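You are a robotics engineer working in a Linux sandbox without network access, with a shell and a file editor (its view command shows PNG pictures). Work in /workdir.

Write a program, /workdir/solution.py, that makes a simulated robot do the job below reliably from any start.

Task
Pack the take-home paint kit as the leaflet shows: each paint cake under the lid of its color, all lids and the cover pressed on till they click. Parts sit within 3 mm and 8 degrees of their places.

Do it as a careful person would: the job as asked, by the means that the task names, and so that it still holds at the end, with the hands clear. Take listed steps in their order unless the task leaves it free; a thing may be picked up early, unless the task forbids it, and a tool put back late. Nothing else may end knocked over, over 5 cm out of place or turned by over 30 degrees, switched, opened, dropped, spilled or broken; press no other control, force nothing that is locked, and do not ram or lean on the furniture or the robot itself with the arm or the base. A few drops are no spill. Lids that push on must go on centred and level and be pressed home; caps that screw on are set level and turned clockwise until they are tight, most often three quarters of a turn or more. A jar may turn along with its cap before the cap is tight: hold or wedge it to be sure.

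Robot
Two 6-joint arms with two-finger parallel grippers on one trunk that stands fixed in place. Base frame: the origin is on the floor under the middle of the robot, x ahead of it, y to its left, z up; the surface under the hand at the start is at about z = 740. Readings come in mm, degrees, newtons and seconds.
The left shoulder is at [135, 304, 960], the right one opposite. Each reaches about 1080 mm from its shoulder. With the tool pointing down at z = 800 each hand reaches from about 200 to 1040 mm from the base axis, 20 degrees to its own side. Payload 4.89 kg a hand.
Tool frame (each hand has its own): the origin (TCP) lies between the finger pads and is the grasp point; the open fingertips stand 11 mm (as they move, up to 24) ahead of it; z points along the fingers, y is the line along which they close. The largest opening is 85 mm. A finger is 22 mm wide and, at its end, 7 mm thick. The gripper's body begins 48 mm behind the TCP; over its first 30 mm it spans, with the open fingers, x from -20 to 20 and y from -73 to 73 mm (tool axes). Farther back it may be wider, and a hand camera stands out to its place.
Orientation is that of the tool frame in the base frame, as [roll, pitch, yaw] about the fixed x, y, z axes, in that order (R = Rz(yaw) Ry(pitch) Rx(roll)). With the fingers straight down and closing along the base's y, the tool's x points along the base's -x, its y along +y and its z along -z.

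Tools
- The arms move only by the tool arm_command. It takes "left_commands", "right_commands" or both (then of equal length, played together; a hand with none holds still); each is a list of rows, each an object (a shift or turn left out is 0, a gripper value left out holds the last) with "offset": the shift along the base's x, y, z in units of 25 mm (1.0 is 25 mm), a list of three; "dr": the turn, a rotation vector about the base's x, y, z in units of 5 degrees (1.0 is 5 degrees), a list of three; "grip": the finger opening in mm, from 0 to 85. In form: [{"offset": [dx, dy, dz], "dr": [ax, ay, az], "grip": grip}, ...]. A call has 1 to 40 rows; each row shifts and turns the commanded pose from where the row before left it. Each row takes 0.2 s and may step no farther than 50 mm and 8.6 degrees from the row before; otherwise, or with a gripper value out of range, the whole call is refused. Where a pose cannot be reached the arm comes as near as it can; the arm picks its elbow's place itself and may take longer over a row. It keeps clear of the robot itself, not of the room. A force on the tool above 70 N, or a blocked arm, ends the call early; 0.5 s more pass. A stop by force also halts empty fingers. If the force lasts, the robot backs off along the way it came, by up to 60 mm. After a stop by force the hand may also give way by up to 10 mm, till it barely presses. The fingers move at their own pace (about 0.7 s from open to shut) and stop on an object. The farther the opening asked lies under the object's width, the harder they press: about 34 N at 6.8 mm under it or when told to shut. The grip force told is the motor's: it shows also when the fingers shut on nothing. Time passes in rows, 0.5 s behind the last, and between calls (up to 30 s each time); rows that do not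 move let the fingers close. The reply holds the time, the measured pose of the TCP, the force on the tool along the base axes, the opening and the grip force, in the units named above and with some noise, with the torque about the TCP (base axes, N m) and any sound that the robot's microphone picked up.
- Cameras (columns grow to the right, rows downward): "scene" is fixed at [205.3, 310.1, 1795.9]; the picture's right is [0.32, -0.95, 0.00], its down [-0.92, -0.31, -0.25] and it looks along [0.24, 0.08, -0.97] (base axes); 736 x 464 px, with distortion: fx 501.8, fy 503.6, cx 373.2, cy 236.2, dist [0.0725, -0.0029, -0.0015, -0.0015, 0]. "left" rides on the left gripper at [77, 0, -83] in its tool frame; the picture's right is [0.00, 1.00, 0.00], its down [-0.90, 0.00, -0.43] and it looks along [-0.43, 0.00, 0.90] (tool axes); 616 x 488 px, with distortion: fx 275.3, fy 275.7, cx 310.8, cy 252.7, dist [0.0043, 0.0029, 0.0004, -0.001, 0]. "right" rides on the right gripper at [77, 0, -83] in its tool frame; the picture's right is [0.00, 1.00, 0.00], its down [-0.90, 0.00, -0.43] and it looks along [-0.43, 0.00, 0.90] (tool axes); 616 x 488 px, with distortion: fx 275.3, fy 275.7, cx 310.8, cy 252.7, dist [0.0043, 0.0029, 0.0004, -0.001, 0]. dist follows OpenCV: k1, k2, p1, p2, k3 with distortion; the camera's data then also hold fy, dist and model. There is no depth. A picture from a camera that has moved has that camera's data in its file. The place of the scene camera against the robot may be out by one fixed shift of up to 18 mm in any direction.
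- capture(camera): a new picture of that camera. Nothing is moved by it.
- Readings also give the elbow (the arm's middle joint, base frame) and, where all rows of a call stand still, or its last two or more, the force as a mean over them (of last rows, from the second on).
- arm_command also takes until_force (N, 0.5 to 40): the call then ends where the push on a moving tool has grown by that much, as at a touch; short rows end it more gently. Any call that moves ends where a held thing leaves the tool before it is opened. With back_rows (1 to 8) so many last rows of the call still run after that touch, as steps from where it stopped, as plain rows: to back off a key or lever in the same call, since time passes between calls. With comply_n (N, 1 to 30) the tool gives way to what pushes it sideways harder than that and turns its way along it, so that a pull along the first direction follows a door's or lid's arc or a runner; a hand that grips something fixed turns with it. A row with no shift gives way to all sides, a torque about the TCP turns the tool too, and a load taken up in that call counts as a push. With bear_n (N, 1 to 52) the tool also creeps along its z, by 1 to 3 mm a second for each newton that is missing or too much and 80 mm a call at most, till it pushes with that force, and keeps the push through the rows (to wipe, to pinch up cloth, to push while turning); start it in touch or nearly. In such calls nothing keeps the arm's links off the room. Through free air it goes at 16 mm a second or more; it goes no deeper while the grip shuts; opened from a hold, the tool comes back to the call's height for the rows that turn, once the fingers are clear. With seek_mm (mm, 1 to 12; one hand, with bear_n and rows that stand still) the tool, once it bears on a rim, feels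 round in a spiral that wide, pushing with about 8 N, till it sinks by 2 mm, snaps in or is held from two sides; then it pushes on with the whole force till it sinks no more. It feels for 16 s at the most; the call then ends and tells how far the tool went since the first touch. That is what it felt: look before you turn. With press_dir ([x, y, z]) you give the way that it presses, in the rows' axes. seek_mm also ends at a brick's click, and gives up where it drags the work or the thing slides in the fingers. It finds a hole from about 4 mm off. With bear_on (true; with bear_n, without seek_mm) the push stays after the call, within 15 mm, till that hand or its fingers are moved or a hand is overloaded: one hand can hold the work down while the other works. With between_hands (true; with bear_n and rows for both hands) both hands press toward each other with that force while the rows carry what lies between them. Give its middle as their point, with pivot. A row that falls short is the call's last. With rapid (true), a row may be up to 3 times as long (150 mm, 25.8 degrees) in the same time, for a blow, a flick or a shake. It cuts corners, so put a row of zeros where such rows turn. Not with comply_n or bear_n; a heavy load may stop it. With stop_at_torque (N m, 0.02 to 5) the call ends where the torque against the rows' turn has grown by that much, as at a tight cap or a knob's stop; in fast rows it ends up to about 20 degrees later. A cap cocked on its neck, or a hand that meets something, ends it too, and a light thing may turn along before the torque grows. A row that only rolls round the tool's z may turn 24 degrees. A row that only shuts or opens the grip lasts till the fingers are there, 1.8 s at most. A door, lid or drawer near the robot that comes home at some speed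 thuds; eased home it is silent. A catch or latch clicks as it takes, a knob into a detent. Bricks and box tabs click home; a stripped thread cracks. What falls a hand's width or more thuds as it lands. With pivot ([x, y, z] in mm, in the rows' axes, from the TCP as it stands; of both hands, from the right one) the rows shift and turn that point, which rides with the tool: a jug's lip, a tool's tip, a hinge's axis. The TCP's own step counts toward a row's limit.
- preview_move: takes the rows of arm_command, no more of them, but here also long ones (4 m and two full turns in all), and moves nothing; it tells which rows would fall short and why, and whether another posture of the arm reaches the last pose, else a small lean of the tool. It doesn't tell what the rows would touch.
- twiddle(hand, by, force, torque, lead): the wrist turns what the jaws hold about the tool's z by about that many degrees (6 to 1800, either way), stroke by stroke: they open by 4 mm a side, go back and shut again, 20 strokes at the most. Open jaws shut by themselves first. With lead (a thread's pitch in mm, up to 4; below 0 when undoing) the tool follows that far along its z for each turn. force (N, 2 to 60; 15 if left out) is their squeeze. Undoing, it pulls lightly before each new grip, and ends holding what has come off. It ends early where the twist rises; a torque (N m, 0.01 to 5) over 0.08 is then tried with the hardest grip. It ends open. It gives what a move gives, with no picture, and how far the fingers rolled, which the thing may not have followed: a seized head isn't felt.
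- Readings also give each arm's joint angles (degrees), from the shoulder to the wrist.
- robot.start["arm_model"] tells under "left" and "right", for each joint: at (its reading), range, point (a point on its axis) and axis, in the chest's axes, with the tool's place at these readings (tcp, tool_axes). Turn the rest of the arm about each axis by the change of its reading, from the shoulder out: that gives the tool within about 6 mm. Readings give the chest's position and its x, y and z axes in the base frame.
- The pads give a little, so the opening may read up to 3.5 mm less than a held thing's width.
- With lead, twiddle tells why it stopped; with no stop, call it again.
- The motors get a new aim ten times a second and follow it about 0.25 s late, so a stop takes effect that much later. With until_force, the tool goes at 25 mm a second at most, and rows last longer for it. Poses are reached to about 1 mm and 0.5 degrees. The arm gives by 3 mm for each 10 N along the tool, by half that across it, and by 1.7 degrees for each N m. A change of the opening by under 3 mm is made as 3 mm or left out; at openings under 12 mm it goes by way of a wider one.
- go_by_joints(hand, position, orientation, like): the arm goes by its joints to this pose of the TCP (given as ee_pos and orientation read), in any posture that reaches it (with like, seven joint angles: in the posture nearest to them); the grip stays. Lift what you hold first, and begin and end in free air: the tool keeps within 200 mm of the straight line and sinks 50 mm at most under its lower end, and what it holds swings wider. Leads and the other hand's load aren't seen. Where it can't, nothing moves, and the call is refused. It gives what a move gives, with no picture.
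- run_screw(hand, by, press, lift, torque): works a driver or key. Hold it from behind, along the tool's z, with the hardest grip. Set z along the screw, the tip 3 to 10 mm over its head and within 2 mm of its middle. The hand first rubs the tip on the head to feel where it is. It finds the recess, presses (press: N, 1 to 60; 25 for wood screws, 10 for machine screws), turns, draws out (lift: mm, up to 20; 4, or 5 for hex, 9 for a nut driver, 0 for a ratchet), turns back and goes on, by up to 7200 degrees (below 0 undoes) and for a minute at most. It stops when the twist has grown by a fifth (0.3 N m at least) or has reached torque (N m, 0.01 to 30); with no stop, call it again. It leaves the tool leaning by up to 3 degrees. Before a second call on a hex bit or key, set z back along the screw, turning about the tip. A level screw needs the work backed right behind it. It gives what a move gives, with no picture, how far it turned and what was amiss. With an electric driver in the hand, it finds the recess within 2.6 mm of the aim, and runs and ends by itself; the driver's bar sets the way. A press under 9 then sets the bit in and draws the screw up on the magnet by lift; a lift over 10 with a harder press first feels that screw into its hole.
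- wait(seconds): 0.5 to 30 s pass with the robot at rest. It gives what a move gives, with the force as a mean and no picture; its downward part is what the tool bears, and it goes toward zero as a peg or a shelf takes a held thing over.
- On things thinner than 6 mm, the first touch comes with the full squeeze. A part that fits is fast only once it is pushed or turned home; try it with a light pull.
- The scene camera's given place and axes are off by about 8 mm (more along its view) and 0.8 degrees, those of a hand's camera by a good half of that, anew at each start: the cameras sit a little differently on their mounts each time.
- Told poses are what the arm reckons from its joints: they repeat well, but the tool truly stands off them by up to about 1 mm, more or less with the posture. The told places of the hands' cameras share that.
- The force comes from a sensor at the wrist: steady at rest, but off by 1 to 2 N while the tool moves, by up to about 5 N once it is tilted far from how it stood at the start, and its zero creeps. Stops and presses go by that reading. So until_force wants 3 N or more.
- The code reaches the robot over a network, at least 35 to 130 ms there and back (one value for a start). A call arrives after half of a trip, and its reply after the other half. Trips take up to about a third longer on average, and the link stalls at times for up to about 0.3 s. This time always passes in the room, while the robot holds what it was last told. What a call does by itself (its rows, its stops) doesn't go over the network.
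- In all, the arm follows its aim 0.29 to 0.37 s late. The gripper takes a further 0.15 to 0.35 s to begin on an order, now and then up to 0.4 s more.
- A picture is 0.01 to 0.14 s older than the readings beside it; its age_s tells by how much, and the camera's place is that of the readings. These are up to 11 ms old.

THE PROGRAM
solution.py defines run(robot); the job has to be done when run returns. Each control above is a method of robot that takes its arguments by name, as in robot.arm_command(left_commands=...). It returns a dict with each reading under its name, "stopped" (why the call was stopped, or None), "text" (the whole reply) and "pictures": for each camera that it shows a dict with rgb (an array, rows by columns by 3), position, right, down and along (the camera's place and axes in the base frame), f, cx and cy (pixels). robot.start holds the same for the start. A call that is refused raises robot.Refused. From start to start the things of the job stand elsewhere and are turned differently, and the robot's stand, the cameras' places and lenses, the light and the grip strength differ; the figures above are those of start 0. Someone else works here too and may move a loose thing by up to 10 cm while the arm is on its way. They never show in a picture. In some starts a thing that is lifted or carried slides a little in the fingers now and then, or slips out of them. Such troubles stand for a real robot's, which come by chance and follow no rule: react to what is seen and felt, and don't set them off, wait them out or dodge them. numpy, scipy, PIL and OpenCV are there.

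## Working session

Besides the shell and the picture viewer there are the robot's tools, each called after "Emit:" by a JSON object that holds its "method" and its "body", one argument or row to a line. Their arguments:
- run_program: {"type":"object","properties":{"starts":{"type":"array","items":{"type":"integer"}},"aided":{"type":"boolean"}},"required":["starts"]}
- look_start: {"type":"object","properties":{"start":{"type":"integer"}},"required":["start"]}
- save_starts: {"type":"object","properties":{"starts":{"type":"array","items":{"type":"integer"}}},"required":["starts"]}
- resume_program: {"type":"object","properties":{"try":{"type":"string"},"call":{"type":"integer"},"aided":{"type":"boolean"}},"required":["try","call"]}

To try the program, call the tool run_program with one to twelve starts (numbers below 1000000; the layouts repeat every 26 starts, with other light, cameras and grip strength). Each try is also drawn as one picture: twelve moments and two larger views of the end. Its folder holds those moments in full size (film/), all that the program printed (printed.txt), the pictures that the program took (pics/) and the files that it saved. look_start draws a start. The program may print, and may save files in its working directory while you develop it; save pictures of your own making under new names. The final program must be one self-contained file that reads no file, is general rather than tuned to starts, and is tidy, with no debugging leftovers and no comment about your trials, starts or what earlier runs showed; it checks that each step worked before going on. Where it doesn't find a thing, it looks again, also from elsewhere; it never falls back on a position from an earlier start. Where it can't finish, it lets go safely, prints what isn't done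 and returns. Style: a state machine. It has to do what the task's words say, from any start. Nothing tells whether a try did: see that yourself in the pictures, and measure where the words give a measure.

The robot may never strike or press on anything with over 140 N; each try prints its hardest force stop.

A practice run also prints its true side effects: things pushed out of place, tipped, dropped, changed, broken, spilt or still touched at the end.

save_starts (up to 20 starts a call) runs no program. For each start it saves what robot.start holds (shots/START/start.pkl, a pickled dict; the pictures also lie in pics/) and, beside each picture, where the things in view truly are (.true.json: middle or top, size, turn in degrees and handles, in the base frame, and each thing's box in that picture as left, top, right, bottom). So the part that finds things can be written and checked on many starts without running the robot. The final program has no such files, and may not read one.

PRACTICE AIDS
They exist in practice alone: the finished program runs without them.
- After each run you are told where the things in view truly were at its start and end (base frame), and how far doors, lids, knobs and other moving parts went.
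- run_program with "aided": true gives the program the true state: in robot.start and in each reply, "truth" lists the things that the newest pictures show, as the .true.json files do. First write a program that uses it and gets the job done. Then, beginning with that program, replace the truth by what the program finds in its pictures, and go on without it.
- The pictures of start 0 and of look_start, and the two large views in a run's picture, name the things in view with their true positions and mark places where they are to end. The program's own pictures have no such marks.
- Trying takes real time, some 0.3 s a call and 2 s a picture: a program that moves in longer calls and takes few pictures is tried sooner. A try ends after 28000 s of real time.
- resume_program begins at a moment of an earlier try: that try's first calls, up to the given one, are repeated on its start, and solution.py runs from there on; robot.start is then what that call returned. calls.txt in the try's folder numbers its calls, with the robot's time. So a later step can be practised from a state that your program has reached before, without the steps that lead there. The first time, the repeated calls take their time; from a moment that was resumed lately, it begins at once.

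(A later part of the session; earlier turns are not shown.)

Emit:
{"method": "run_program", "body": {
  "starts": [1586,3901,7152,10925,20209,32093,65010,86670,182013,312016,650019,910022]
}}

```text
start 1586: the program ran to its end; ended at 834 s after 453 calls; force stops 0; side effects: none; picture: runs/040_start1586/film.png
truly, at the start (base frame, mm): paint cake middle [583.0, 140.0, 766.0], turned -45.0 degrees; paint cake middle [315.0, 157.0, 760.0], turned 87.0 degrees; paint cake middle [574.0, 316.0, 766.0], turned -107.0 degrees; paint cake middle [674.0, 215.0, 756.0], turned 83.0 degrees; paint cake middle [423.0, 137.0, 766.0], turned -4.0 degrees; paint cake middle [498.0, 261.0, 766.0], turned -9.0 degrees; paint dauber middle [419.0, 86.0, 771.0], turned -19.0 degrees; flower stamp middle [285.0, 240.0, 754.0], turned 161.0 degrees; wooden house middle [370.0, 675.0, 772.0], turned -90.0 degrees; kit brush middle [369.0, 322.0, 759.0], turned -14.0 degrees; paste stick middle [343.0, 799.0, 762.0], turned 89.0 degrees; paint lid middle [335.0, 78.0, 753.0], turned -114.0 degrees; paint lid middle [364.0, 375.0, 757.0], turned 1.0 degrees; paint lid middle [619.0, 435.0, 757.0], turned -86.0 degrees; paint lid middle [396.0, 255.0, 757.0], turned -5.0 degrees; paint lid middle [500.0, 108.0, 757.0], turned -145.0 degrees
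truly, at the end (base frame, mm): paint cake middle [552.0, 581.0, 771.0], turned 17.0 degrees; paint cake middle [552.0, 532.0, 771.0], turned 147.0 degrees; paint cake middle [502.0, 581.0, 771.0], turned 170.0 degrees; paint cake middle [502.0, 533.0, 771.0], turned 85.0 degrees; paint cake middle [502.0, 483.0, 771.0], turned 26.0 degrees; paint dauber middle [551.0, 434.0, 776.0], turned 55.0 degrees; flower stamp middle [501.0, 435.0, 773.0], turned 90.0 degrees; wooden house middle [526.0, 398.0, 777.0], turned -180.0 degrees; kit brush middle [454.0, 539.0, 764.0], turned -90.0 degrees; paste stick middle [454.0, 428.0, 767.0], turned -91.0 degrees; paint lid middle [552.0, 581.0, 783.0], turned 65.0 degrees; paint lid middle [552.0, 532.0, 783.0], turned 20.0 degrees; paint lid middle [552.0, 483.0, 783.0], turned -144.0 degrees; paint lid middle [502.0, 581.0, 783.0], turned 58.0 degrees; paint lid middle [502.0, 533.0, 783.0], turned -58.0 degrees; paint lid middle [502.0, 483.0, 783.0], turned -145.0 degrees
The paint kit is packed.

start 3901: the program ran to its end; ended at 709 s after 400 calls; force stops 0; side effects: none; picture: runs/040_start3901/film.png
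truly, at the start (base frame, mm): paint cake middle [541.0, 243.0, 766.0], turned -10.0 degrees; paint cake middle [600.0, 158.0, 766.0], turned 8.0 degrees; paint cake middle [457.0, 59.0, 759.0], turned -16.0 degrees; paint cake middle [613.0, 79.0, 766.0], turned -70.0 degrees; paint cake middle [489.0, 251.0, 766.0], turned -110.0 degrees; paint cake middle [537.0, 169.0, 766.0], turned -140.0 degrees; paint dauber middle [617.0, 353.0, 771.0], turned -111.0 degrees; flower stamp middle [316.0, 101.0, 763.0], turned -55.0 degrees; wooden house middle [370.0, 675.0, 772.0], turned -90.0 degrees; kit brush middle [325.0, 467.0, 758.0], turned 29.0 degrees; paste stick middle [521.0, 697.0, 762.0], turned 9.0 degrees; paint lid middle [465.0, 329.0, 757.0], turned -52.0 degrees; paint lid middle [389.0, 384.0, 757.0], turned 64.0 degrees; paint lid middle [616.0, 273.0, 757.0], turned 93.0 degrees; paint lid middle [451.0, 123.0, 757.0], turned 134.0 degrees; paint lid middle [391.0, 170.0, 757.0], turned 179.0 degrees
truly, at the end (base frame, mm): paint cake middle [553.0, 582.0, 771.0], turned 33.0 degrees; paint cake middle [503.0, 582.0, 771.0], turned -1.0 degrees; paint cake middle [503.0, 533.0, 771.0], turned -63.0 degrees; paint dauber middle [552.0, 434.0, 776.0], turned -66.0 degrees; flower stamp middle [502.0, 434.0, 773.0], turned 0.0 degrees; wooden house middle [526.0, 397.0, 777.0], turned 179.0 degrees; kit brush middle [455.0, 539.0, 765.0], turned -90.0 degrees; paste stick middle [455.0, 428.0, 767.0], turned -90.0 degrees; paint lid middle [553.0, 582.0, 783.0], turned -9.0 degrees; paint lid middle [553.0, 533.0, 783.0], turned 83.0 degrees; paint lid middle [553.0, 483.0, 783.0], turned 56.0 degrees; paint lid middle [503.0, 582.0, 783.0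], turned -140.0 degrees; paint lid middle [503.0, 533.0, 783.0], turned -102.0 degrees; paint lid middle [503.0, 484.0, 783.0], turned 73.0 degrees; case cover middle [506.0, 496.0, 791.0], turned -91.0 degrees; kit case middle [506.0, 496.0, 761.0], turned -90.0 degrees
The paint kit is packed.

start 7152: the program ran to its end; ended at 735 s after 405 calls; force stops 0; side effects: none; picture: runs/040_start7152/film.png
truly, at the start (base frame, mm): paint cake middle [590.0, 9.0, 766.0], turned 32.0 degrees; paint cake middle [605.0, 127.0, 766.0], turned -145.0 degrees; paint cake middle [682.0, -141.0, 766.0], turned -15.0 degrees; paint cake middle [381.0, -178.0, 756.0], turned -42.0 degrees; paint cake middle [450.0, -101.0, 766.0], turned -51.0 degrees; paint cake middle [482.0, -225.0, 766.0], turned -145.0 degrees; paint dauber middle [783.0, -91.0, 771.0], turned 173.0 degrees; flower stamp middle [647.0, -255.0, 768.0], turned 159.0 degrees; wooden house middle [810.0, 286.0, 772.0], turned -135.0 degrees; kit brush middle [657.0, 88.0, 759.0], turned 40.0 degrees; paste stick middle [944.0, 131.0, 762.0], turned -64.0 degrees; paint lid middle [571.0, -201.0, 757.0], turned 71.0 degrees; paint lid middle [619.0, -122.0, 757.0], turned -135.0 degrees; paint lid middle [668.0, -45.0, 757.0], turned -20.0 degrees; paint lid middle [501.0, -51.0, 757.0], turned -39.0 degrees; paint lid middle [718.0, -101.0, 757.0], turned 43.0 degrees
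truly, at the end (base frame, mm): paint cake middle [872.0, 91.0, 771.0], turned 59.0 degrees; paint cake middle [838.0, 56.0, 771.0], turned -137.0 degrees; paint cake middle [836.0, 126.0, 771.0], turned -49.0 degrees; paint cake middle [802.0, 92.0, 771.0], turned -16.0 degrees; paint cake middle [767.0, 58.0, 771.0], turned -110.0 degrees; paint dauber middle [767.0, -13.0, 776.0], turned -140.0 degrees; flower stamp middle [733.0, 23.0, 773.0], turned -135.0 degrees; wooden house middle [723.0, -21.0, 777.0], turned 135.0 degrees; kit brush middle [773.0, 130.0, 764.0], turned -135.0 degrees; paste stick middle [694.0, 51.0, 767.0], turned -135.0 degrees; paint lid middle [872.0, 91.0, 783.0], turned 66.0 degrees; paint lid middle [838.0, 56.0, 783.0], turned -154.0 degrees; paint lid middle [803.0, 22.0, 783.0], turned -47.0 degrees; paint lid middle [836.0, 126.0, 783.0], turned -46.0 degrees; paint lid middle [802.0, 92.0, 783.0], turned 97.0 degrees; paint lid middle [767.0, 58.0, 783.0], turned -19.0 degrees
The paint kit is packed.

start 10925: the program ran to its end; ended at 723 s after 405 calls; force stops 0; side effects: none; picture: runs/040_start10925/film.png
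truly, at the start (base frame, mm): paint cake middle [682.0, -153.0, 766.0], turned -93.0 degrees; paint cake middle [594.0, 38.0, 766.0], turned -105.0 degrees; paint cake middle [571.0, -240.0, 766.0], turned -135.0 degrees; paint cake middle [511.0, -170.0, 766.0], turned 159.0 degrees; paint cake middle [511.0, -258.0, 766.0], turned 5.0 degrees; paint cake middle [476.0, -356.0, 756.0], turned 140.0 degrees; paint dauber middle [444.0, -291.0, 764.0], turned 114.0 degrees; flower stamp middle [605.0, -172.0, 768.0], turned -50.0 degrees; wooden house middle [810.0, 216.0, 772.0], turned -135.0 degrees; kit brush middle [725.0, 156.0, 759.0], turned 26.0 degrees; paste stick middle [940.0, 62.0, 762.0], turned -7.0 degrees; paint lid middle [460.0, -213.0, 757.0], turned 127.0 degrees; paint lid middle [492.0, -97.0, 757.0], turned 70.0 degrees; paint lid middle [402.0, -120.0, 752.0], turned 87.0 degrees; paint lid middle [631.0, 91.0, 757.0], turned 79.0 degrees; paint lid middle [593.0, -302.0, 757.0], turned -21.0 degrees
truly, at the end (base frame, mm): paint cake middle [872.0, 22.0, 771.0], turned -62.0 degrees; paint cake middle [837.0, -13.0, 771.0], turned -78.0 degrees; paint cake middle [803.0, -48.0, 771.0], turned -122.0 degrees; paint cake middle [837.0, 57.0, 771.0], turned 147.0 degrees; paint cake middle [802.0, 22.0, 771.0], turned 9.0 degrees; paint cake middle [768.0, -12.0, 771.0], turned -132.0 degrees; paint dauber middle [768.0, -82.0, 776.0], turned -129.0 degrees; flower stamp middle [732.0, -47.0, 773.0], turned 45.0 degrees; wooden house middle [723.0, -91.0, 777.0], turned 135.0 degrees; kit brush middle [773.0, 60.0, 764.0], turned -135.0 degrees; paste stick middle [694.0, -20.0, 768.0], turned -135.0 degrees; paint lid middle [872.0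, 22.0, 783.0], turned 112.0 degrees; paint lid middle [837.0, -13.0, 783.0], turned 48.0 degrees; paint lid middle [803.0, -48.0, 783.0], turned -135.0 degrees; paint lid middle [837.0, 57.0, 783.0], turned 139.0 degrees; paint lid middle [802.0, 22.0, 783.0], turned -12.0 degrees
The paint kit is packed.

start 20209: the program ran to its end; ended at 789 s after 419 calls; force stops 0; side effects: none; picture: runs/040_start20209/film.png
truly, at the start (base frame, mm): paint cake middle [580.0, -230.0, 766.0], turned -37.0 degrees; paint cake middle [619.0, -266.0, 766.0], turned -60.0 degrees; paint cake middle [707.0, -318.0, 756.0], turned 45.0 degrees; paint cake middle [515.0, 0.0, 759.0], turned 9.0 degrees; paint cake middle [648.0, 47.0, 766.0], turned 48.0 degrees; paint cake middle [527.0, -259.0, 766.0], turned -22.0 degrees; paint dauber middle [588.0, -13.0, 771.0], turned 113.0 degrees; flower stamp middle [721.0, -109.0, 768.0], turned 109.0 degrees; wooden house middle [845.0, 251.0, 772.0], turned -135.0 degrees; kit brush middle [725.0, 117.0, 765.0], turned -135.0 degrees; paste stick middle [1005.0, 93.0, 762.0], turned -45.0 degrees; paint lid middle [496.0, -143.0, 757.0], turned -81.0 degrees; paint lid middle [416.0, -114.0, 754.0], turned -87.0 degrees; paint lid middle [781.0, 217.0, 757.0], turned 158.0 degrees; paint lid middle [678.0, 149.0, 754.0], turned 13.0 degrees; paint lid middle [598.0, -175.0, 757.0], turned -52.0 degrees
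truly, at the end (base frame, mm): paint cake middle [907.0, 57.0, 771.0], turned -10.0 degrees; paint cake middle [872.0, 22.0, 771.0], turned -41.0 degrees; paint cake middle [837.0, -13.0, 771.0], turned 27.0 degrees; paint cake middle [871.0, 92.0, 771.0], turned -128.0 degrees; paint cake middle [837.0, 57.0, 771.0], turned 16.0 degrees; paint cake middle [803.0, 23.0, 771.0], turned -20.0 degrees; paint dauber middle [803.0, -47.0, 776.0], turned 138.0 degrees; flower stamp middle [768.0, -12.0, 773.0], turned -135.0 degrees; wooden house middle [759.0, -55.0, 777.0], turned 135.0 degrees; kit brush middle [807.0, 95.0, 765.0], turned -135.0 degrees; paste stick middle [729.0, 16.0, 767.0], turned -134.0 degrees; paint lid middle [907.0, 57.0, 783.0], turned -39.0 degrees; paint lid middle [872.0, 22.0, 783.0], turned -39.0 degrees; paint lid middle [837.0, -13.0, 783.0], turned 70.0 degrees; paint lid middle [871.0, 92.0, 783.0], turned -128.0 degrees; paint lid middle [837.0, 57.0, 783.0], turned -55.0 degrees
The paint kit is packed.

start 32093: the program ran to its end; ended at 772 s after 419 calls; force stops 0; side effects: none; picture: runs/040_start32093/film.png
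truly, at the start (base frame, mm): paint cake middle [687.0, 172.0, 759.0], turned -82.0 degrees; paint cake middle [449.0, -43.0, 756.0], turned 39.0 degrees; paint cake middle [542.0, -144.0, 766.0], turned 121.0 degrees; paint cake middle [549.0, 56.0, 756.0], turned 49.0 degrees; paint cake middle [726.0, -29.0, 766.0], turned 129.0 degrees; paint cake middle [592.0, -193.0, 766.0], turned -158.0 degrees; paint dauber middle [772.0, -160.0, 771.0], turned -17.0 degrees; flower stamp middle [806.0, -100.0, 768.0], turned -127.0 degrees; wooden house middle [880.0, 286.0, 772.0], turned -135.0 degrees; kit brush middle [760.0, 152.0, 765.0], turned -135.0 degrees; paste stick middle [916.0, 377.0, 762.0], turned 64.0 degrees; paint lid middle [694.0, -209.0, 757.0], turned 154.0 degrees; paint lid middle [614.0, -41.0, 757.0], turned 133.0 degrees; paint lid middle [848.0, 221.0, 757.0], turned -136.0 degrees; paint lid middle [747.0, 216.0, 755.0], turned 6.0 degrees; paint lid middle [678.0, -142.0, 757.0], turned -122.0 degrees
truly, at the end (base frame, mm): paint cake middle [942.0, 90.0, 771.0], turned 145.0 degrees; paint cake middle [908.0, 57.0, 771.0], turned 125.0 degrees; paint cake middle [873.0, 22.0, 771.0], turned 161.0 degrees; paint cake middle [907.0, 125.0, 771.0], turned -101.0 degrees; paint cake middle [873.0, 91.0, 771.0], turned 166.0 degrees; paint cake middle [838.0, 57.0, 771.0], turned -127.0 degrees; paint dauber middle [839.0, -13.0, 776.0], turned -3.0 degrees; flower stamp middle [803.0, 22.0, 773.0], turned -45.0 degrees; wooden house middle [794.0, -21.0, 777.0], turned 135.0 degrees; kit brush middle [843.0, 128.0, 764.0], turned -135.0 degrees; paste stick middle [765.0, 51.0, 768.0], turned -135.0 degrees; paint lid middle [942.0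, 90.0, 784.0], turned -167.0 degrees; paint lid middle [908.0, 57.0, 783.0], turned 166.0 degrees; paint lid middle [873.0, 22.0, 783.0], turned -76.0 degrees; paint lid middle [907.0, 125.0, 783.0], turned 136.0 degrees; paint lid middle [873.0, 91.0, 783.0], turned -73.0 degrees
The paint kit is packed.

start 65010: the program ran to its end; ended at 779 s after 409 calls; force stops 0; side effects: none; picture: runs/040_start65010/film.png
truly, at the start (base frame, mm): paint cake middle [583.0, -324.0, 766.0], turned -82.0 degrees; paint cake middle [710.0, 167.0, 766.0], turned -33.0 degrees; paint cake middle [592.0, -254.0, 766.0], turned 50.0 degrees; paint cake middle [540.0, -278.0, 766.0], turned -87.0 degrees; paint cake middle [707.0, -291.0, 759.0], turned 56.0 degrees; paint cake middle [680.0, -344.0, 756.0], turned 47.0 degrees; paint dauber middle [677.0, -211.0, 771.0], turned -166.0 degrees; flower stamp middle [450.0, -97.0, 768.0], turned 44.0 degrees; wooden house middle [810.0, 216.0, 772.0], turned -135.0 degrees; kit brush middle [585.0, 140.0, 748.0], turned -129.0 degrees; paste stick middle [819.0, 297.0, 760.0], turned -51.0 degrees; paint lid middle [630.0, -160.0, 757.0], turned -139.0 degrees; paint lid middle [463.0, -245.0, 757.0], turned 26.0 degrees; paint lid middle [581.0, -50.0, 757.0], turned 28.0 degrees; paint lid middle [359.0, -179.0, 752.0], turned 15.0 degrees; paint lid middle [513.0, -17.0, 754.0], turned -147.0 degrees
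truly, at the end (base frame, mm): paint cake middle [873.0, 21.0, 771.0], turned -67.0 degrees; paint cake middle [839.0, -14.0, 771.0], turned -55.0 degrees; paint cake middle [804.0, -48.0, 771.0], turned 60.0 degrees; paint cake middle [838.0, 56.0, 771.0], turned -72.0 degrees; paint cake middle [804.0, 22.0, 771.0], turned 101.0 degrees; paint cake middle [768.0, -13.0, 771.0], turned -176.0 degrees; paint dauber middle [769.0, -83.0, 776.0], turned -167.0 degrees; flower stamp middle [734.0, -48.0, 773.0], turned 135.0 degrees; wooden house middle [726.0, -92.0, 777.0], turned 135.0 degrees; kit brush middle [774.0, 59.0, 764.0], turned -135.0 degrees; paste stick middle [695.0, -20.0, 768.0], turned -135.0 degrees; paint lid middle [873.0, 21.0, 784.0], turned -151.0 degrees; paint lid middle [839.0, -14.0, 783.0], turned 20.0 degrees; paint lid middle [804.0, -48.0, 783.0], turned -3.0 degrees; paint lid middle [838.0, 56.0, 783.0], turned -78.0 degrees; paint lid middle [804.0, 22.0, 783.0], turned 150.0 degrees
The paint kit is packed.

start 86670: the program ran to its end; ended at 646 s after 361 calls; force stops 0; side effects: none; picture: runs/040_start86670/film.png
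truly, at the start (base frame, mm): paint cake middle [581.0, 192.0, 766.0], turned 39.0 degrees; paint cake middle [336.0, 478.0, 766.0], turned 80.0 degrees; paint cake middle [457.0, 109.0, 759.0], turned 144.0 degrees; paint cake middle [587.0, 137.0, 766.0], turned 7.0 degrees; paint cake middle [369.0, 240.0, 766.0], turned -104.0 degrees; paint cake middle [370.0, 408.0, 766.0], turned 129.0 degrees; paint dauber middle [465.0, 275.0, 771.0], turned 156.0 degrees; flower stamp middle [396.0, 136.0, 768.0], turned -110.0 degrees; wooden house middle [370.0, 725.0, 772.0], turned -90.0 degrees; kit brush middle [360.0, 637.0, 759.0], turned 47.0 degrees; paste stick middle [376.0, 906.0, 762.0], turned 123.0 degrees; paint lid middle [336.0, 162.0, 757.0], turned 170.0 degrees; paint lid middle [518.0, 354.0, 757.0], turned -123.0 degrees; paint lid middle [452.0, 370.0, 757.0], turned -90.0 degrees; paint lid middle [401.0, 303.0, 757.0], turned -148.0 degrees; paint lid middle [476.0, 210.0, 757.0], turned -67.0 degrees
truly, at the end (base frame, mm): paint cake middle [552.0, 631.0, 771.0], turned 125.0 degrees; paint cake middle [552.0, 582.0, 771.0], turned 84.0 degrees; paint cake middle [501.0, 631.0, 771.0], turned 82.0 degrees; paint dauber middle [552.0, 484.0, 776.0], turned -163.0 degrees; flower stamp middle [502.0, 484.0, 773.0], turned 0.0 degrees; wooden house middle [527.0, 446.0, 777.0], turned -180.0 degrees; kit brush middle [455.0, 588.0, 765.0], turned -90.0 degrees; paste stick middle [455.0, 476.0, 767.0], turned -90.0 degrees; paint lid middle [552.0, 631.0, 783.0], turned -130.0 degrees; paint lid middle [552.0, 582.0, 783.0], turned -88.0 degrees; paint lid middle [552.0, 532.0, 783.0], turned -144.0 degrees; paint lid middle [501.0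, 631.0, 783.0], turned 172.0 degrees; paint lid middle [501.0, 582.0, 783.0], turned 27.0 degrees; paint lid middle [502.0, 533.0, 783.0], turned 169.0 degrees; case cover middle [505.0, 544.0, 791.0], turned -90.0 degrees; kit case middle [505.0, 544.0, 761.0], turned -90.0 degrees
The paint kit is packed.

start 182013: the program ran to its end; ended at 752 s after 395 calls; force stops 0; side effects: none; picture: runs/040_start182013/film.png
truly, at the start (base frame, mm): paint cake middle [541.0, -250.0, 766.0], turned 51.0 degrees; paint cake middle [622.0, -223.0, 766.0], turned 136.0 degrees; paint cake middle [675.0, -346.0, 766.0], turned -24.0 degrees; paint cake middle [501.0, -200.0, 766.0], turned -51.0 degrees; paint cake middle [574.0, -338.0, 766.0], turned 120.0 degrees; paint cake middle [762.0, -258.0, 766.0], turned 109.0 degrees; paint dauber middle [652.0, -35.0, 771.0], turned 173.0 degrees; flower stamp middle [538.0, -11.0, 754.0], turned 124.0 degrees; wooden house middle [845.0, 180.0, 772.0], turned -135.0 degrees; kit brush middle [743.0, 114.0, 759.0], turned 160.0 degrees; paste stick middle [936.0, 214.0, 762.0], turned -149.0 degrees; paint lid middle [609.0, -278.0, 757.0], turned 139.0 degrees; paint lid middle [466.0, -145.0, 757.0], turned -169.0 degrees; paint lid middle [692.0, -227.0, 757.0], turned -127.0 degrees; paint lid middle [426.0, -196.0, 757.0], turned 112.0 degrees; paint lid middle [738.0, -322.0, 753.0], turned 27.0 degrees
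truly, at the end (base frame, mm): paint cake middle [908.0, -16.0, 771.0], turned 74.0 degrees; paint cake middle [873.0, 20.0, 771.0], turned -64.0 degrees; paint cake middle [838.0, -15.0, 771.0], turned 125.0 degrees; paint cake middle [804.0, -50.0, 771.0], turned 107.0 degrees; paint dauber middle [803.0, -120.0, 776.0], turned 162.0 degrees; flower stamp middle [769.0, -85.0, 773.0], turned -135.0 degrees; wooden house middle [761.0, -128.0, 777.0], turned 135.0 degrees; kit brush middle [809.0, 22.0, 764.0], turned -135.0 degrees; paste stick middle [731.0, -55.0, 768.0], turned -135.0 degrees; paint lid middle [908.0, -15.0, 784.0], turned 140.0 degrees; paint lid middle [874.0, -50.0, 783.0], turned -123.0 degrees; paint lid middle [839.0, -85.0, 783.0], turned -45.0 degrees; paint lid middle [873.0, 20.0, 783.0], turned 109.0 degrees; paint lid middle [838.0, -15.0, 783.0], turned 69.0 degrees; paint lid middle [804.0, -50.0, 783.0], turned 60.0 degrees; case cover middle [814.0, -43.0, 791.0], turned -135.0 degrees
The paint kit is packed.

start 312016: the program ran to its end; ended at 767 s after 402 calls; force stops 0; side effects: none; picture: runs/040_start312016/film.png
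truly, at the start (base frame, mm): paint cake middle [639.0, -130.0, 766.0], turned 13.0 degrees; paint cake middle [569.0, -18.0, 759.0], turned 173.0 degrees; paint cake middle [551.0, -361.0, 766.0], turned 53.0 degrees; paint cake middle [445.0, -166.0, 766.0], turned -46.0 degrees; paint cake middle [892.0, -115.0, 766.0], turned 46.0 degrees; paint cake middle [490.0, -67.0, 756.0], turned 49.0 degrees; paint dauber middle [694.0, -305.0, 771.0], turned -163.0 degrees; flower stamp middle [576.0, -302.0, 768.0], turned 47.0 degrees; wooden house middle [845.0, 180.0, 772.0], turned -135.0 degrees; kit brush middle [710.0, 82.0, 759.0], turned 143.0 degrees; paste stick middle [773.0, 156.0, 762.0], turned 178.0 degrees; paint lid middle [590.0, -83.0, 757.0], turned 46.0 degrees; paint lid middle [581.0, -230.0, 757.0], turned 138.0 degrees; paint lid middle [463.0, -296.0, 754.0], turned 51.0 degrees; paint lid middle [644.0, -262.0, 757.0], turned -7.0 degrees; paint lid middle [643.0, -27.0, 757.0], turned -51.0 degrees
truly, at the end (base frame, mm): paint cake middle [908.0, -15.0, 771.0], turned 26.0 degrees; paint cake middle [873.0, -50.0, 771.0], turned 50.0 degrees; paint cake middle [839.0, -85.0, 771.0], turned 79.0 degrees; paint cake middle [872.0, 20.0, 771.0], turned -55.0 degrees; paint cake middle [838.0, -15.0, 771.0], turned 58.0 degrees; paint cake middle [803.0, -49.0, 771.0], turned -11.0 degrees; paint dauber middle [804.0, -119.0, 776.0], turned -143.0 degrees; flower stamp middle [768.0, -85.0, 773.0], turned 135.0 degrees; wooden house middle [760.0, -128.0, 777.0], turned 135.0 degrees; kit brush middle [808.0, 22.0, 764.0], turned -135.0 degrees; paste stick middle [731.0, -56.0, 767.0], turned -135.0 degrees; paint lid middle [908.0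, -15.0, 783.0], turned 31.0 degrees; paint lid middle [873.0, -50.0, 783.0], turned 137.0 degrees; paint lid middle [839.0, -85.0, 783.0], turned 111.0 degrees; paint lid middle [872.0, 20.0, 783.0], turned -10.0 degrees; paint lid middle [838.0, -15.0, 783.0], turned -62.0 degrees
The paint kit is packed.

start 650019: the program ran to its end; ended at 715 s after 390 calls; force stops 0; side effects: none; picture: runs/040_start650019/film.png
truly, at the start (base frame, mm): paint cake middle [585.0, -187.0, 766.0], turned 21.0 degrees; paint cake middle [915.0, 35.0, 766.0], turned -70.0 degrees; paint cake middle [536.0, 33.0, 766.0], turned -148.0 degrees; paint cake middle [665.0, 144.0, 766.0], turned 47.0 degrees; paint cake middle [692.0, 218.0, 766.0], turned -94.0 degrees; paint cake middle [501.0, -169.0, 756.0], turned -41.0 degrees; paint dauber middle [715.0, -155.0, 771.0], turned 78.0 degrees; flower stamp middle [535.0, -73.0, 768.0], turned 140.0 degrees; wooden house middle [880.0, 357.0, 772.0], turned -135.0 degrees; kit brush middle [760.0, 223.0, 765.0], turned -135.0 degrees; paste stick middle [1006.0, 485.0, 762.0], turned -73.0 degrees; paint lid middle [593.0, -56.0, 757.0], turned -106.0 degrees; paint lid middle [600.0, 93.0, 757.0], turned -114.0 degrees; paint lid middle [668.0, 46.0, 757.0], turned 42.0 degrees; paint lid middle [655.0, -202.0, 757.0], turned -159.0 degrees; paint lid middle [429.0, -31.0, 752.0], turned 175.0 degrees
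truly, at the end (base frame, mm): paint cake middle [944.0, 161.0, 771.0], turned 60.0 degrees; paint cake middle [908.0, 126.0, 771.0], turned -57.0 degrees; paint cake middle [874.0, 92.0, 771.0], turned -140.0 degrees; paint cake middle [873.0, 161.0, 771.0], turned -85.0 degrees; paint cake middle [839.0, 127.0, 771.0], turned 92.0 degrees; paint dauber middle [839.0, 57.0, 776.0], turned 108.0 degrees; flower stamp middle [804.0, 92.0, 773.0], turned -135.0 degrees; wooden house middle [795.0, 49.0, 777.0], turned 136.0 degrees; kit brush middle [844.0, 199.0, 765.0], turned -135.0 degrees; paste stick middle [766.0, 120.0, 767.0], turned -135.0 degrees; paint lid middle [944.0, 161.0, 783.0], turned -93.0 degrees; paint lid middle [909.0, 126.0, 784.0], turned -97.0 degrees; paint lid middle [874.0, 92.0, 783.0], turned -32.0 degrees; paint lid middle [908.0, 197.0, 783.0], turned -109.0 degrees; paint lid middle [873.0, 161.0, 783.0], turned 85.0 degrees; paint lid middle [839.0, 127.0, 783.0], turned -111.0 degrees
The paint kit is packed.

start 910022: the program ran to its end; ended at 766 s after 408 calls; force stops 0; side effects: none; picture: runs/040_start910022/film.png
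truly, at the start (base frame, mm): paint cake middle [715.0, 258.0, 766.0], turned -43.0 degrees; paint cake middle [596.0, 165.0, 766.0], turned -38.0 degrees; paint cake middle [546.0, -99.0, 766.0], turned -10.0 degrees; paint cake middle [448.0, -102.0, 756.0], turned -48.0 degrees; paint cake middle [627.0, -153.0, 766.0], turned 138.0 degrees; paint cake middle [474.0, 71.0, 766.0], turned -56.0 degrees; paint dauber middle [439.0, -13.0, 771.0], turned 130.0 degrees; flower stamp middle [525.0, -181.0, 754.0], turned 91.0 degrees; wooden house middle [845.0, 393.0, 772.0], turned -135.0 degrees; kit brush middle [610.0, 323.0, 747.0], turned 50.0 degrees; paste stick middle [948.0, 547.0, 762.0], turned -121.0 degrees; paint lid middle [614.0, -64.0, 757.0], turned 137.0 degrees; paint lid middle [616.0, 23.0, 757.0], turned -127.0 degrees; paint lid middle [672.0, -25.0, 757.0], turned 41.0 degrees; paint lid middle [553.0, 86.0, 757.0], turned -135.0 degrees; paint lid middle [568.0, -25.0, 757.0], turned -165.0 degrees
truly, at the end (base frame, mm): paint cake middle [908.0, 198.0, 771.0], turned -35.0 degrees; paint cake middle [873.0, 163.0, 771.0], turned -21.0 degrees; paint cake middle [838.0, 128.0, 771.0], turned 18.0 degrees; paint cake middle [872.0, 233.0, 771.0], turned -161.0 degrees; paint cake middle [838.0, 198.0, 771.0], turned 167.0 degrees; paint cake middle [803.0, 164.0, 771.0], turned -49.0 degrees; paint dauber middle [804.0, 94.0, 776.0], turned 161.0 degrees; flower stamp middle [768.0, 129.0, 773.0], turned 135.0 degrees; wooden house middle [759.0, 86.0, 777.0], turned 136.0 degrees; kit brush middle [809.0, 236.0, 765.0], turned -135.0 degrees; paste stick middle [730.0, 158.0, 768.0], turned -135.0 degrees; paint lid middle [908.0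, 198.0, 783.0], turned 169.0 degrees; paint lid middle [873.0, 163.0, 783.0], turned -100.0 degrees; paint lid middle [838.0, 128.0, 783.0], turned -18.0 degrees; paint lid middle [872.0, 233.0, 783.0], turned -96.0 degrees; paint lid middle [838.0, 198.0, 783.0], turned -114.0 degrees
The paint kit is packed.
```

```bash
cd /workdir && md5sum solution.py solution_plain_040.py && wc -l solution.py && grep -n "log(\|truth\|practice" solution.py; cat endm.py; python endm.py 040; ls -la v/a.png v/b.png
```

```text
749c1e9d9bef3649318ef9f461ca3a33  solution.py
749c1e9d9bef3649318ef9f461ca3a33  solution_plain_040.py
1927 solution.py
883:        shade = np.concatenate([colours / total, 0.1 * np.log(total)], -1)
938:    glow = np.log(colours.max(-1) / np.median(colours[:8].max(-1), 0))
import sys,glob,json,re,numpy as np
from PIL import Image,ImageDraw
runs=sorted(glob.glob('runs/%s_start*'%sys.argv[1]),key=lambda r:int(r.split('start')[1]))
def sheet(pick,name,w=400,h=317):
    S=Image.new('RGB',(4*w,3*h))
    for i,r in enumerate(runs):
        f=pick(r); im=Image.open(f).convert('RGB').resize((w,h),Image.LANCZOS); ImageDraw.Draw(im).text((3,3),r.split('start')[1]+' '+f.split('/')[-1],fill=(255,255,0)); S.paste(im,(i%4*w,i//4*h))
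    S.save(name)
pics=lambda r:sorted(glob.glob(r+'/pics/*.png'))
sheet(lambda r:pics(r)[-1],'v/a.png')
sheet(lambda r:sorted(glob.glob(r+'/film/*.png'))[-1],'v/b.png',400,250)
-rw-r--r-- 1 agent agent 2194054 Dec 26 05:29 v/a.png
-rw-r--r-- 1 agent agent 1636896 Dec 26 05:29 v/b.png
```

View /workdir/v/a.png

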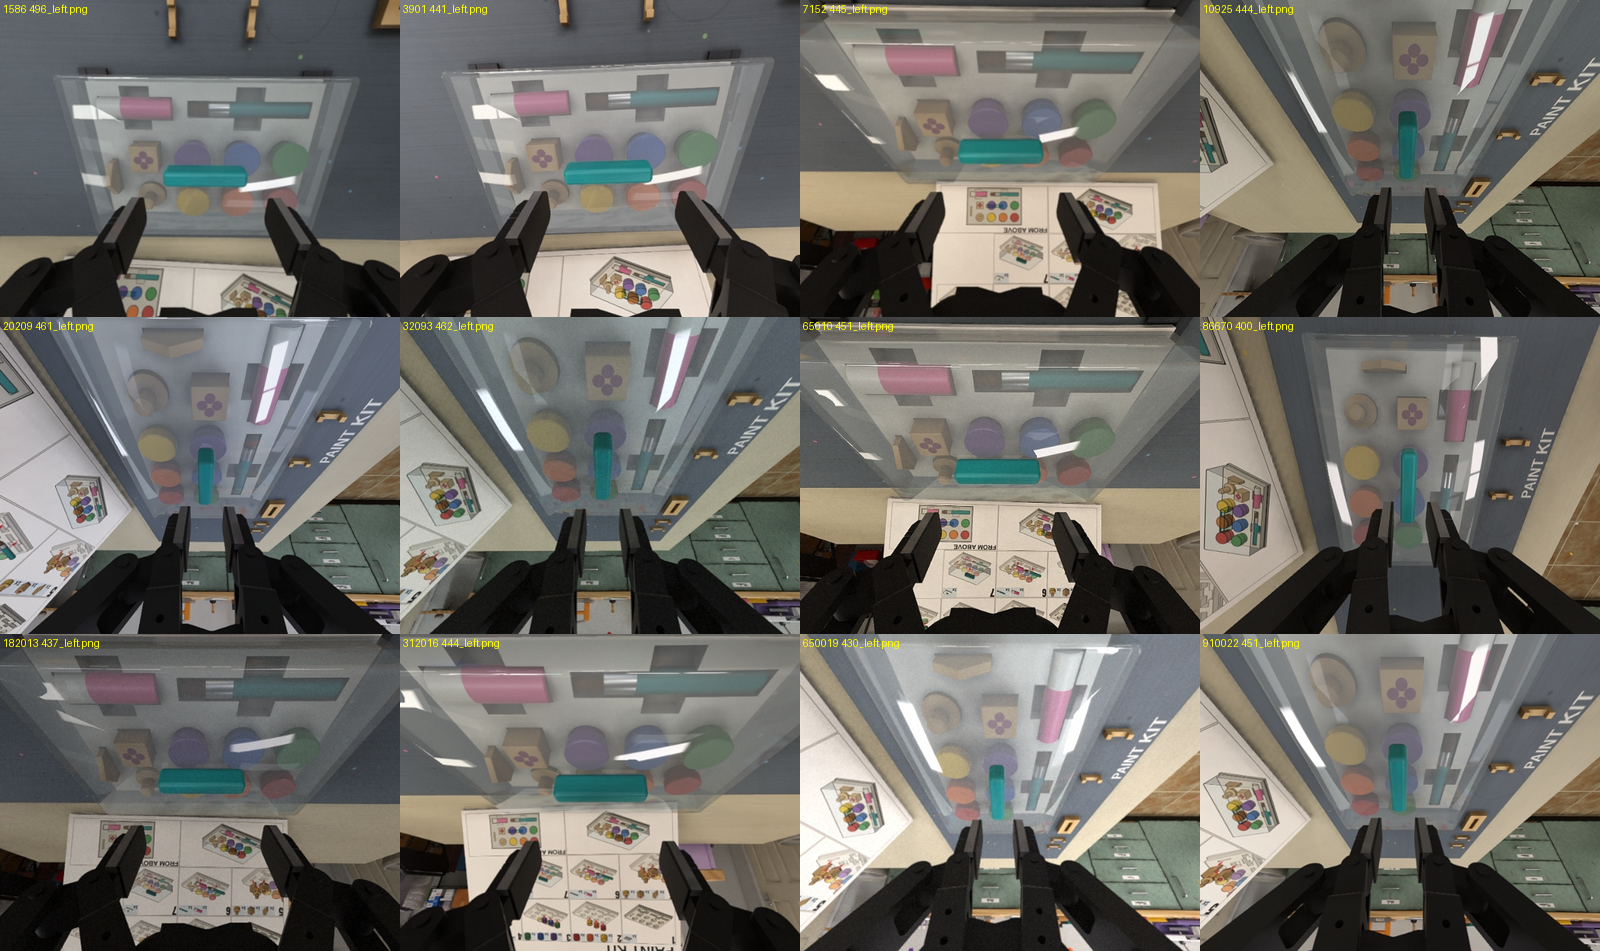

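View /workdir/v/b.png

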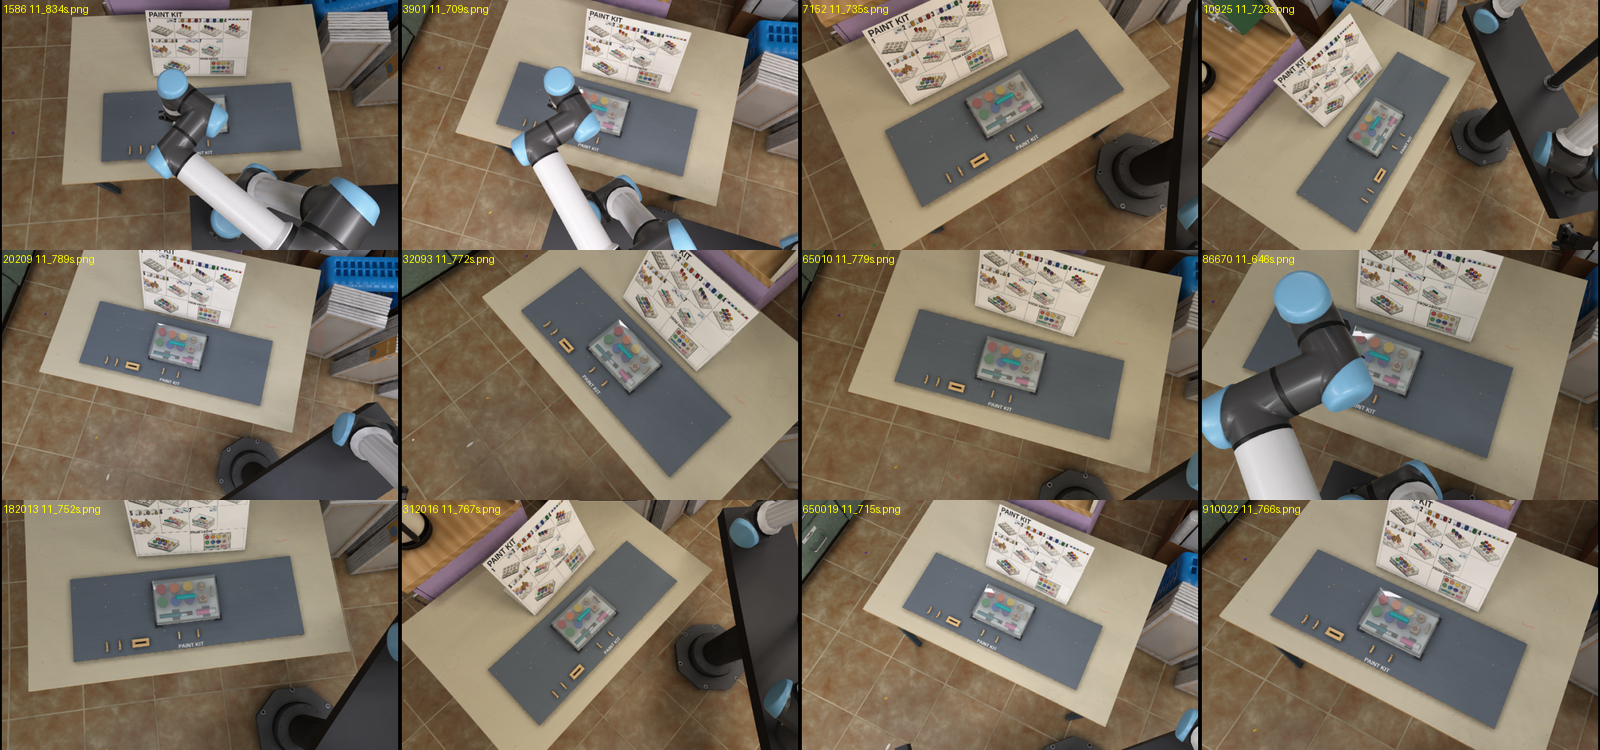

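```bash
cd /workdir && ls runs/040_start1586 | head -20; ls *.py | head -80; cat cs.py; head -30 runs/040_start1586/calls.txt; cat runs/040_start1586/printed.txt
```

```text
calls.txt
film
film.png
pics
printed.txt
solution.py
b1.py
build.py
cs.py
cv1.py
cv2_.py
cv3.py
d1.py
d2.py
d3.py
d4.py
d5.py
dd.py
dev.py
dry.py
e1.py
ed.py
endm.py
h1.py
h2.py
kin_t.py
kit.py
mkres.py
mont.py
nf.py
o1.py
o2.py
o3.py
o4.py
o5.py
o6.py
o7.py
p1.py
p2.py
pv.py
q1.py
q2.py
raw.py
rec.py
rt.py
rt2.py
rv.py
s1.py
s2.py
sheet.py
shp.py
solution.py
solution_plain_031.py
solution_plain_036.py
solution_plain_040.py
sub.py
t1.py
t10.py
t11.py
t12.py
t13.py
t14.py
t15.py
t16.py
t17.py
t18.py
t2.py
t3.py
t4.py
t5.py
t6.py
t7.py
t8.py
t9.py
vf.py
vf2.py
vf3.py
vf4.py
vf5.py
xlib.py
import sys,glob
from PIL import Image,ImageDraw
r=sys.argv[1]; a,b=int(sys.argv[2]),int(sys.argv[3]); P=[f for f in sorted(glob.glob('runs/%s/pics/*.png'%r)) if a<=int(f.split('/')[-1][:3])<=b]
n=int(sys.argv[4]) if len(sys.argv)>4 else 12; w=1900//n; h=w*488//616
S=Image.new('RGB',(n*w,-(-len(P)//n)*h))
for i,f in enumerate(P):
    im=Image.open(f).convert('RGB').resize((w,h),Image.LANCZOS); ImageDraw.Draw(im).text((2,1),f.split('/')[-1][:5],fill=(255,255,0)); S.paste(im,(i%n*w,i//n*h))
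S.save('v/a.png')
1 4.9 s arm_command
2 6.4 s arm_command
3 6.5 s capture
4 8.1 s arm_command
5 8.1 s capture
6 11.0 s arm_command
7 11.1 s capture
8 13.4 s arm_command
9 13.5 s capture
10 17.8 s arm_command
11 17.8 s capture
12 19.4 s arm_command
13 19.4 s capture
14 22.6 s arm_command
15 22.6 s capture
16 25.3 s arm_command
17 25.4 s capture
18 30.1 s arm_command
19 30.2 s capture
20 33.6 s arm_command
21 33.7 s capture
22 35.6 s arm_command
23 35.6 s capture
24 37.6 s arm_command
25 37.6 s capture
26 39.7 s arm_command
27 39.8 s capture
28 45.3 s arm_command
29 45.5 s capture
30 47.4 s arm_command
The paint kit is packed.
```

```bash
cd /workdir && for r in runs/040_start*; do echo $r calls $(wc -l < $r/calls.txt) pics $(ls $r/pics/*.png | wc -l); done; grep -n "^class \|^    def \|^def " solution.py | sed -n 1,200p
```

```text
runs/040_start10925 calls 405 pics 119
runs/040_start1586 calls 453 pics 129
runs/040_start182013 calls 395 pics 116
runs/040_start20209 calls 419 pics 125
runs/040_start312016 calls 402 pics 117
runs/040_start32093 calls 419 pics 124
runs/040_start3901 calls 400 pics 113
runs/040_start650019 calls 390 pics 110
runs/040_start65010 calls 409 pics 118
runs/040_start7152 calls 405 pics 112
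runs/040_start86670 calls 361 pics 100
runs/040_start910022 calls 408 pics 119
25:class Setback(Exception):
34:def pose(at=(0, 0, 0), turn=(0, 0, 0)):
44:def frame(x, y, z, at):
50:def turned(axis, angles):
54:def swung(start, end):
59:def origin(poses):
63:def place(poses, points):
68:def shifted(poses, by):
72:def nudged(poses, by):
78:def gap(start, end):
85:def length(vectors):
89:def unit(vectors):
93:def angle(a, b):
97:def compass(degrees):
103:def heading(vectors):
107:def rings(*profile, sides=24):
113:def box(xs, ys, zs, spacing=np.inf):
120:def rounded(xs, ys, zs, radius):
128:def fill(image, points, value, margin=0):
157:def in_cut_out(points):
165:def tray_edges():
187:def fixtures():
198:def leaflet_stand(foot, half_width):
216:class Piece:
219:    def __init__(self, colour, points, clear=False):
224:    def outside(self, points):
228:    def hides(self, points, eye):
236:class Hold:
246:class Part:
268:    def colour(self):
272:    def points(self):
276:    def shell(self):
280:    def skin(self):
286:    def long(self):
289:    def hulls(self, at):
292:    def depth(self, at):
296:    def peak(self):
301:    def reversed(self, at):
306:    def lookalikes(self, at):
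312:    def spins(self):
315:    def error(self, at, goal):
321:def kit():
323:    def home(xy, z, turn=(0, 0, 0)):
326:    def cake(paint):
331:    def lid(paint):
381:def slanted(out, tilt):
385:def forward(joints):
398:def inverse(tools):
419:def tip_depth(opening):
424:def finger_boxes(opening):
435:def pad_points(opening):
441:def hand_points(opening):
447:class Terrain:
452:    def __init__(self, pieces, level):
456:    def height(self, points, margin=0):
466:    def headroom(self, points, margin):
471:def line(start, end, step=40.0):
478:class Arm:
481:    def __init__(self, robot, side, readings):
493:    def mirrored(self, tools):
496:    def read(self, name):
500:    def tool(self):
505:    def opening(self):
509:    def squeezes(self):
513:    def joints(self, tools):
516:    def reaches(self, tools, slack=0):
520:    def clears(self, tools, terrain, opening):
526:    def mistrust(self, tools):
531:    def roams(self, tools, terrain, load=None):
537:    def send(self, rows, **options):
546:    def follow(self, path, **options):
556:    def go(self, target, step=40.0, **options):
559:    def set_grip(self, opening):
563:    def routes(self, target):
590:    def free_route(self, target, terrain, load=None):
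604:    def travel(self, target, terrain, load=None):
621:    def look(self):
626:    def vantage(self, point, distance, facing, terrain, slant=0):
647:class Lens:
654:class View:
657:    def __init__(self, picture, lens, tool=None, opening=WIDE):
666:    def mounted(self, mount):
669:    def project(self, points, camera=None):
681:    def grey(self):
685:    def balanced(self):
688:    def hidden(self, pieces=()):
700:def sample(image, pixels, outside=0):
707:def peaks(values, positions):
717:def spot_tray(view, centre, span, cell, yaws):
719:    def grid(a, b):
742:def tray_marks(view, tray, reach, hidden):
758:def mark_errors(view, tray, marks, camera=None):
763:def fit_tray(view, tray, doubt, reaches, hiding=()):
775:def fit_mount(views, tray, hiding):
787:    def unpack(v):
790:    def errors(v):
802:def white_balance(views, tray, mount):
811:def spot_leaflet(views, tray):
834:def likeness(colours, name, slack=0):
843:def outline(view, part, piece, at, tray):
869:def part_marks(view, part, at, reach, hidden, tray):
894:def fit_part(part, sights, start, doubt, reaches, tray=None):
915:def fit_expected(part, sights, start, doubts, tray=None):
928:def hollow_vote(view, hidden, part, at):
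945:def right_way_round(part, sights, at):
952:def stances(part):
964:def levelled(part, at, within):
975:class Survey:
980:    def __init__(self, views, tray, leaflet, packed):
988:    def merit(view, hidden, points):
994:    def level(self, height):
1005:    def spots(self, part):
1023:    def best_sights(self, point, count=4):
1029:    def refine(self, part, at):
1048:    def fit_at(self, part, spot):
1062:    def locate(self, parts, others):
1088:class Move:
1103:def grasps(part, hold):
1128:def proper_grips(part, firm=False):
1132:def rough_grips(part):
1154:def withdrawn(tools, distance):
1160:def stations(arm, tools, width, gaps, terrain):
1187:def best_move(arm, part, grips, targets, terrain):
1209:def fingertips_on(arm, point, terrain):
1220:def best_drag(arm, part, terrain):
1243:def ways_out(arm, part, terrain):
1252:def cheapest(moves):
1256:def resting_places(part, up, tray, terrain, arms):
1279:class Workplace:
1282:    def __init__(self, robot):
1292:    def other(self, arm):
1295:    def goal(self, part):
1298:    def fits(self, part, at, slack=1):
1303:    def placed(self, *without):
1307:    def unpacked(self):
1311:    def packed(self):
1315:    def obstacles(self, arm, idle_hand, *without):
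1326:    def ground(self, arm, *without):
1331:    def airway(self, arm, *without):
1336:    def adopt(self, tray):
1342:    def retrack(self, view, least, hiding=(), guesses=()):
1354:    def park(self, arm):
1358:    def take_over(self, arm):
1365:    def nearest_arm(self, point):
1370:    def outward(self, point):
1373:    def views(self, stops):
1384:    def overviews(self):
1395:    def tray_views(self):
1403:    def table_views(self, x, distance):
1410:    def close_views(self, part):
1417:    def search(self, views):
1422:    def sight(self, view, part, at):
1430:    def buried(self, part):
1436:    def direct_move(self, part, arm):
1443:    def side_move(self, part, arm, rough=False):
1456:    def next_move(self, part):
1487:class Job(Workplace):
1490:    def __init__(self, robot):
1499:    def run(self):
1511:    def find_tray(self):
1530:    def calibrate(self):
1541:    def survey(self):
1562:    def track(self):
1572:    def choose(self):
1581:    def find(self):
1607:    def plan(self):
1626:    def hover(self, tool, terrain, load=None, asides=(0,)):
1637:    def touch(self, aside=0):
1648:    def drag(self):
1663:    def nudge(self):
1678:    def detour(self):
1683:    def aim(self):
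1701:    def close_on(self, tool, width):
1713:    def grasp(self):
1725:    def carry(self):
1734:    def holding(self):
1737:    def check_hold(self):
1741:    def align(self):
1762:    def insert(self):
1796:    def release(self):
1806:    def in_place(self, part, views):
1817:    def snapped(self):
1823:    def verify(self):
1835:    def settle(self):
1846:    def press(self):
1859:    def inspect(self):
1873:    def recover(self):
1895:    def put_back(self):
1908:    def finish(self, trouble):
1926:def run(robot):
```

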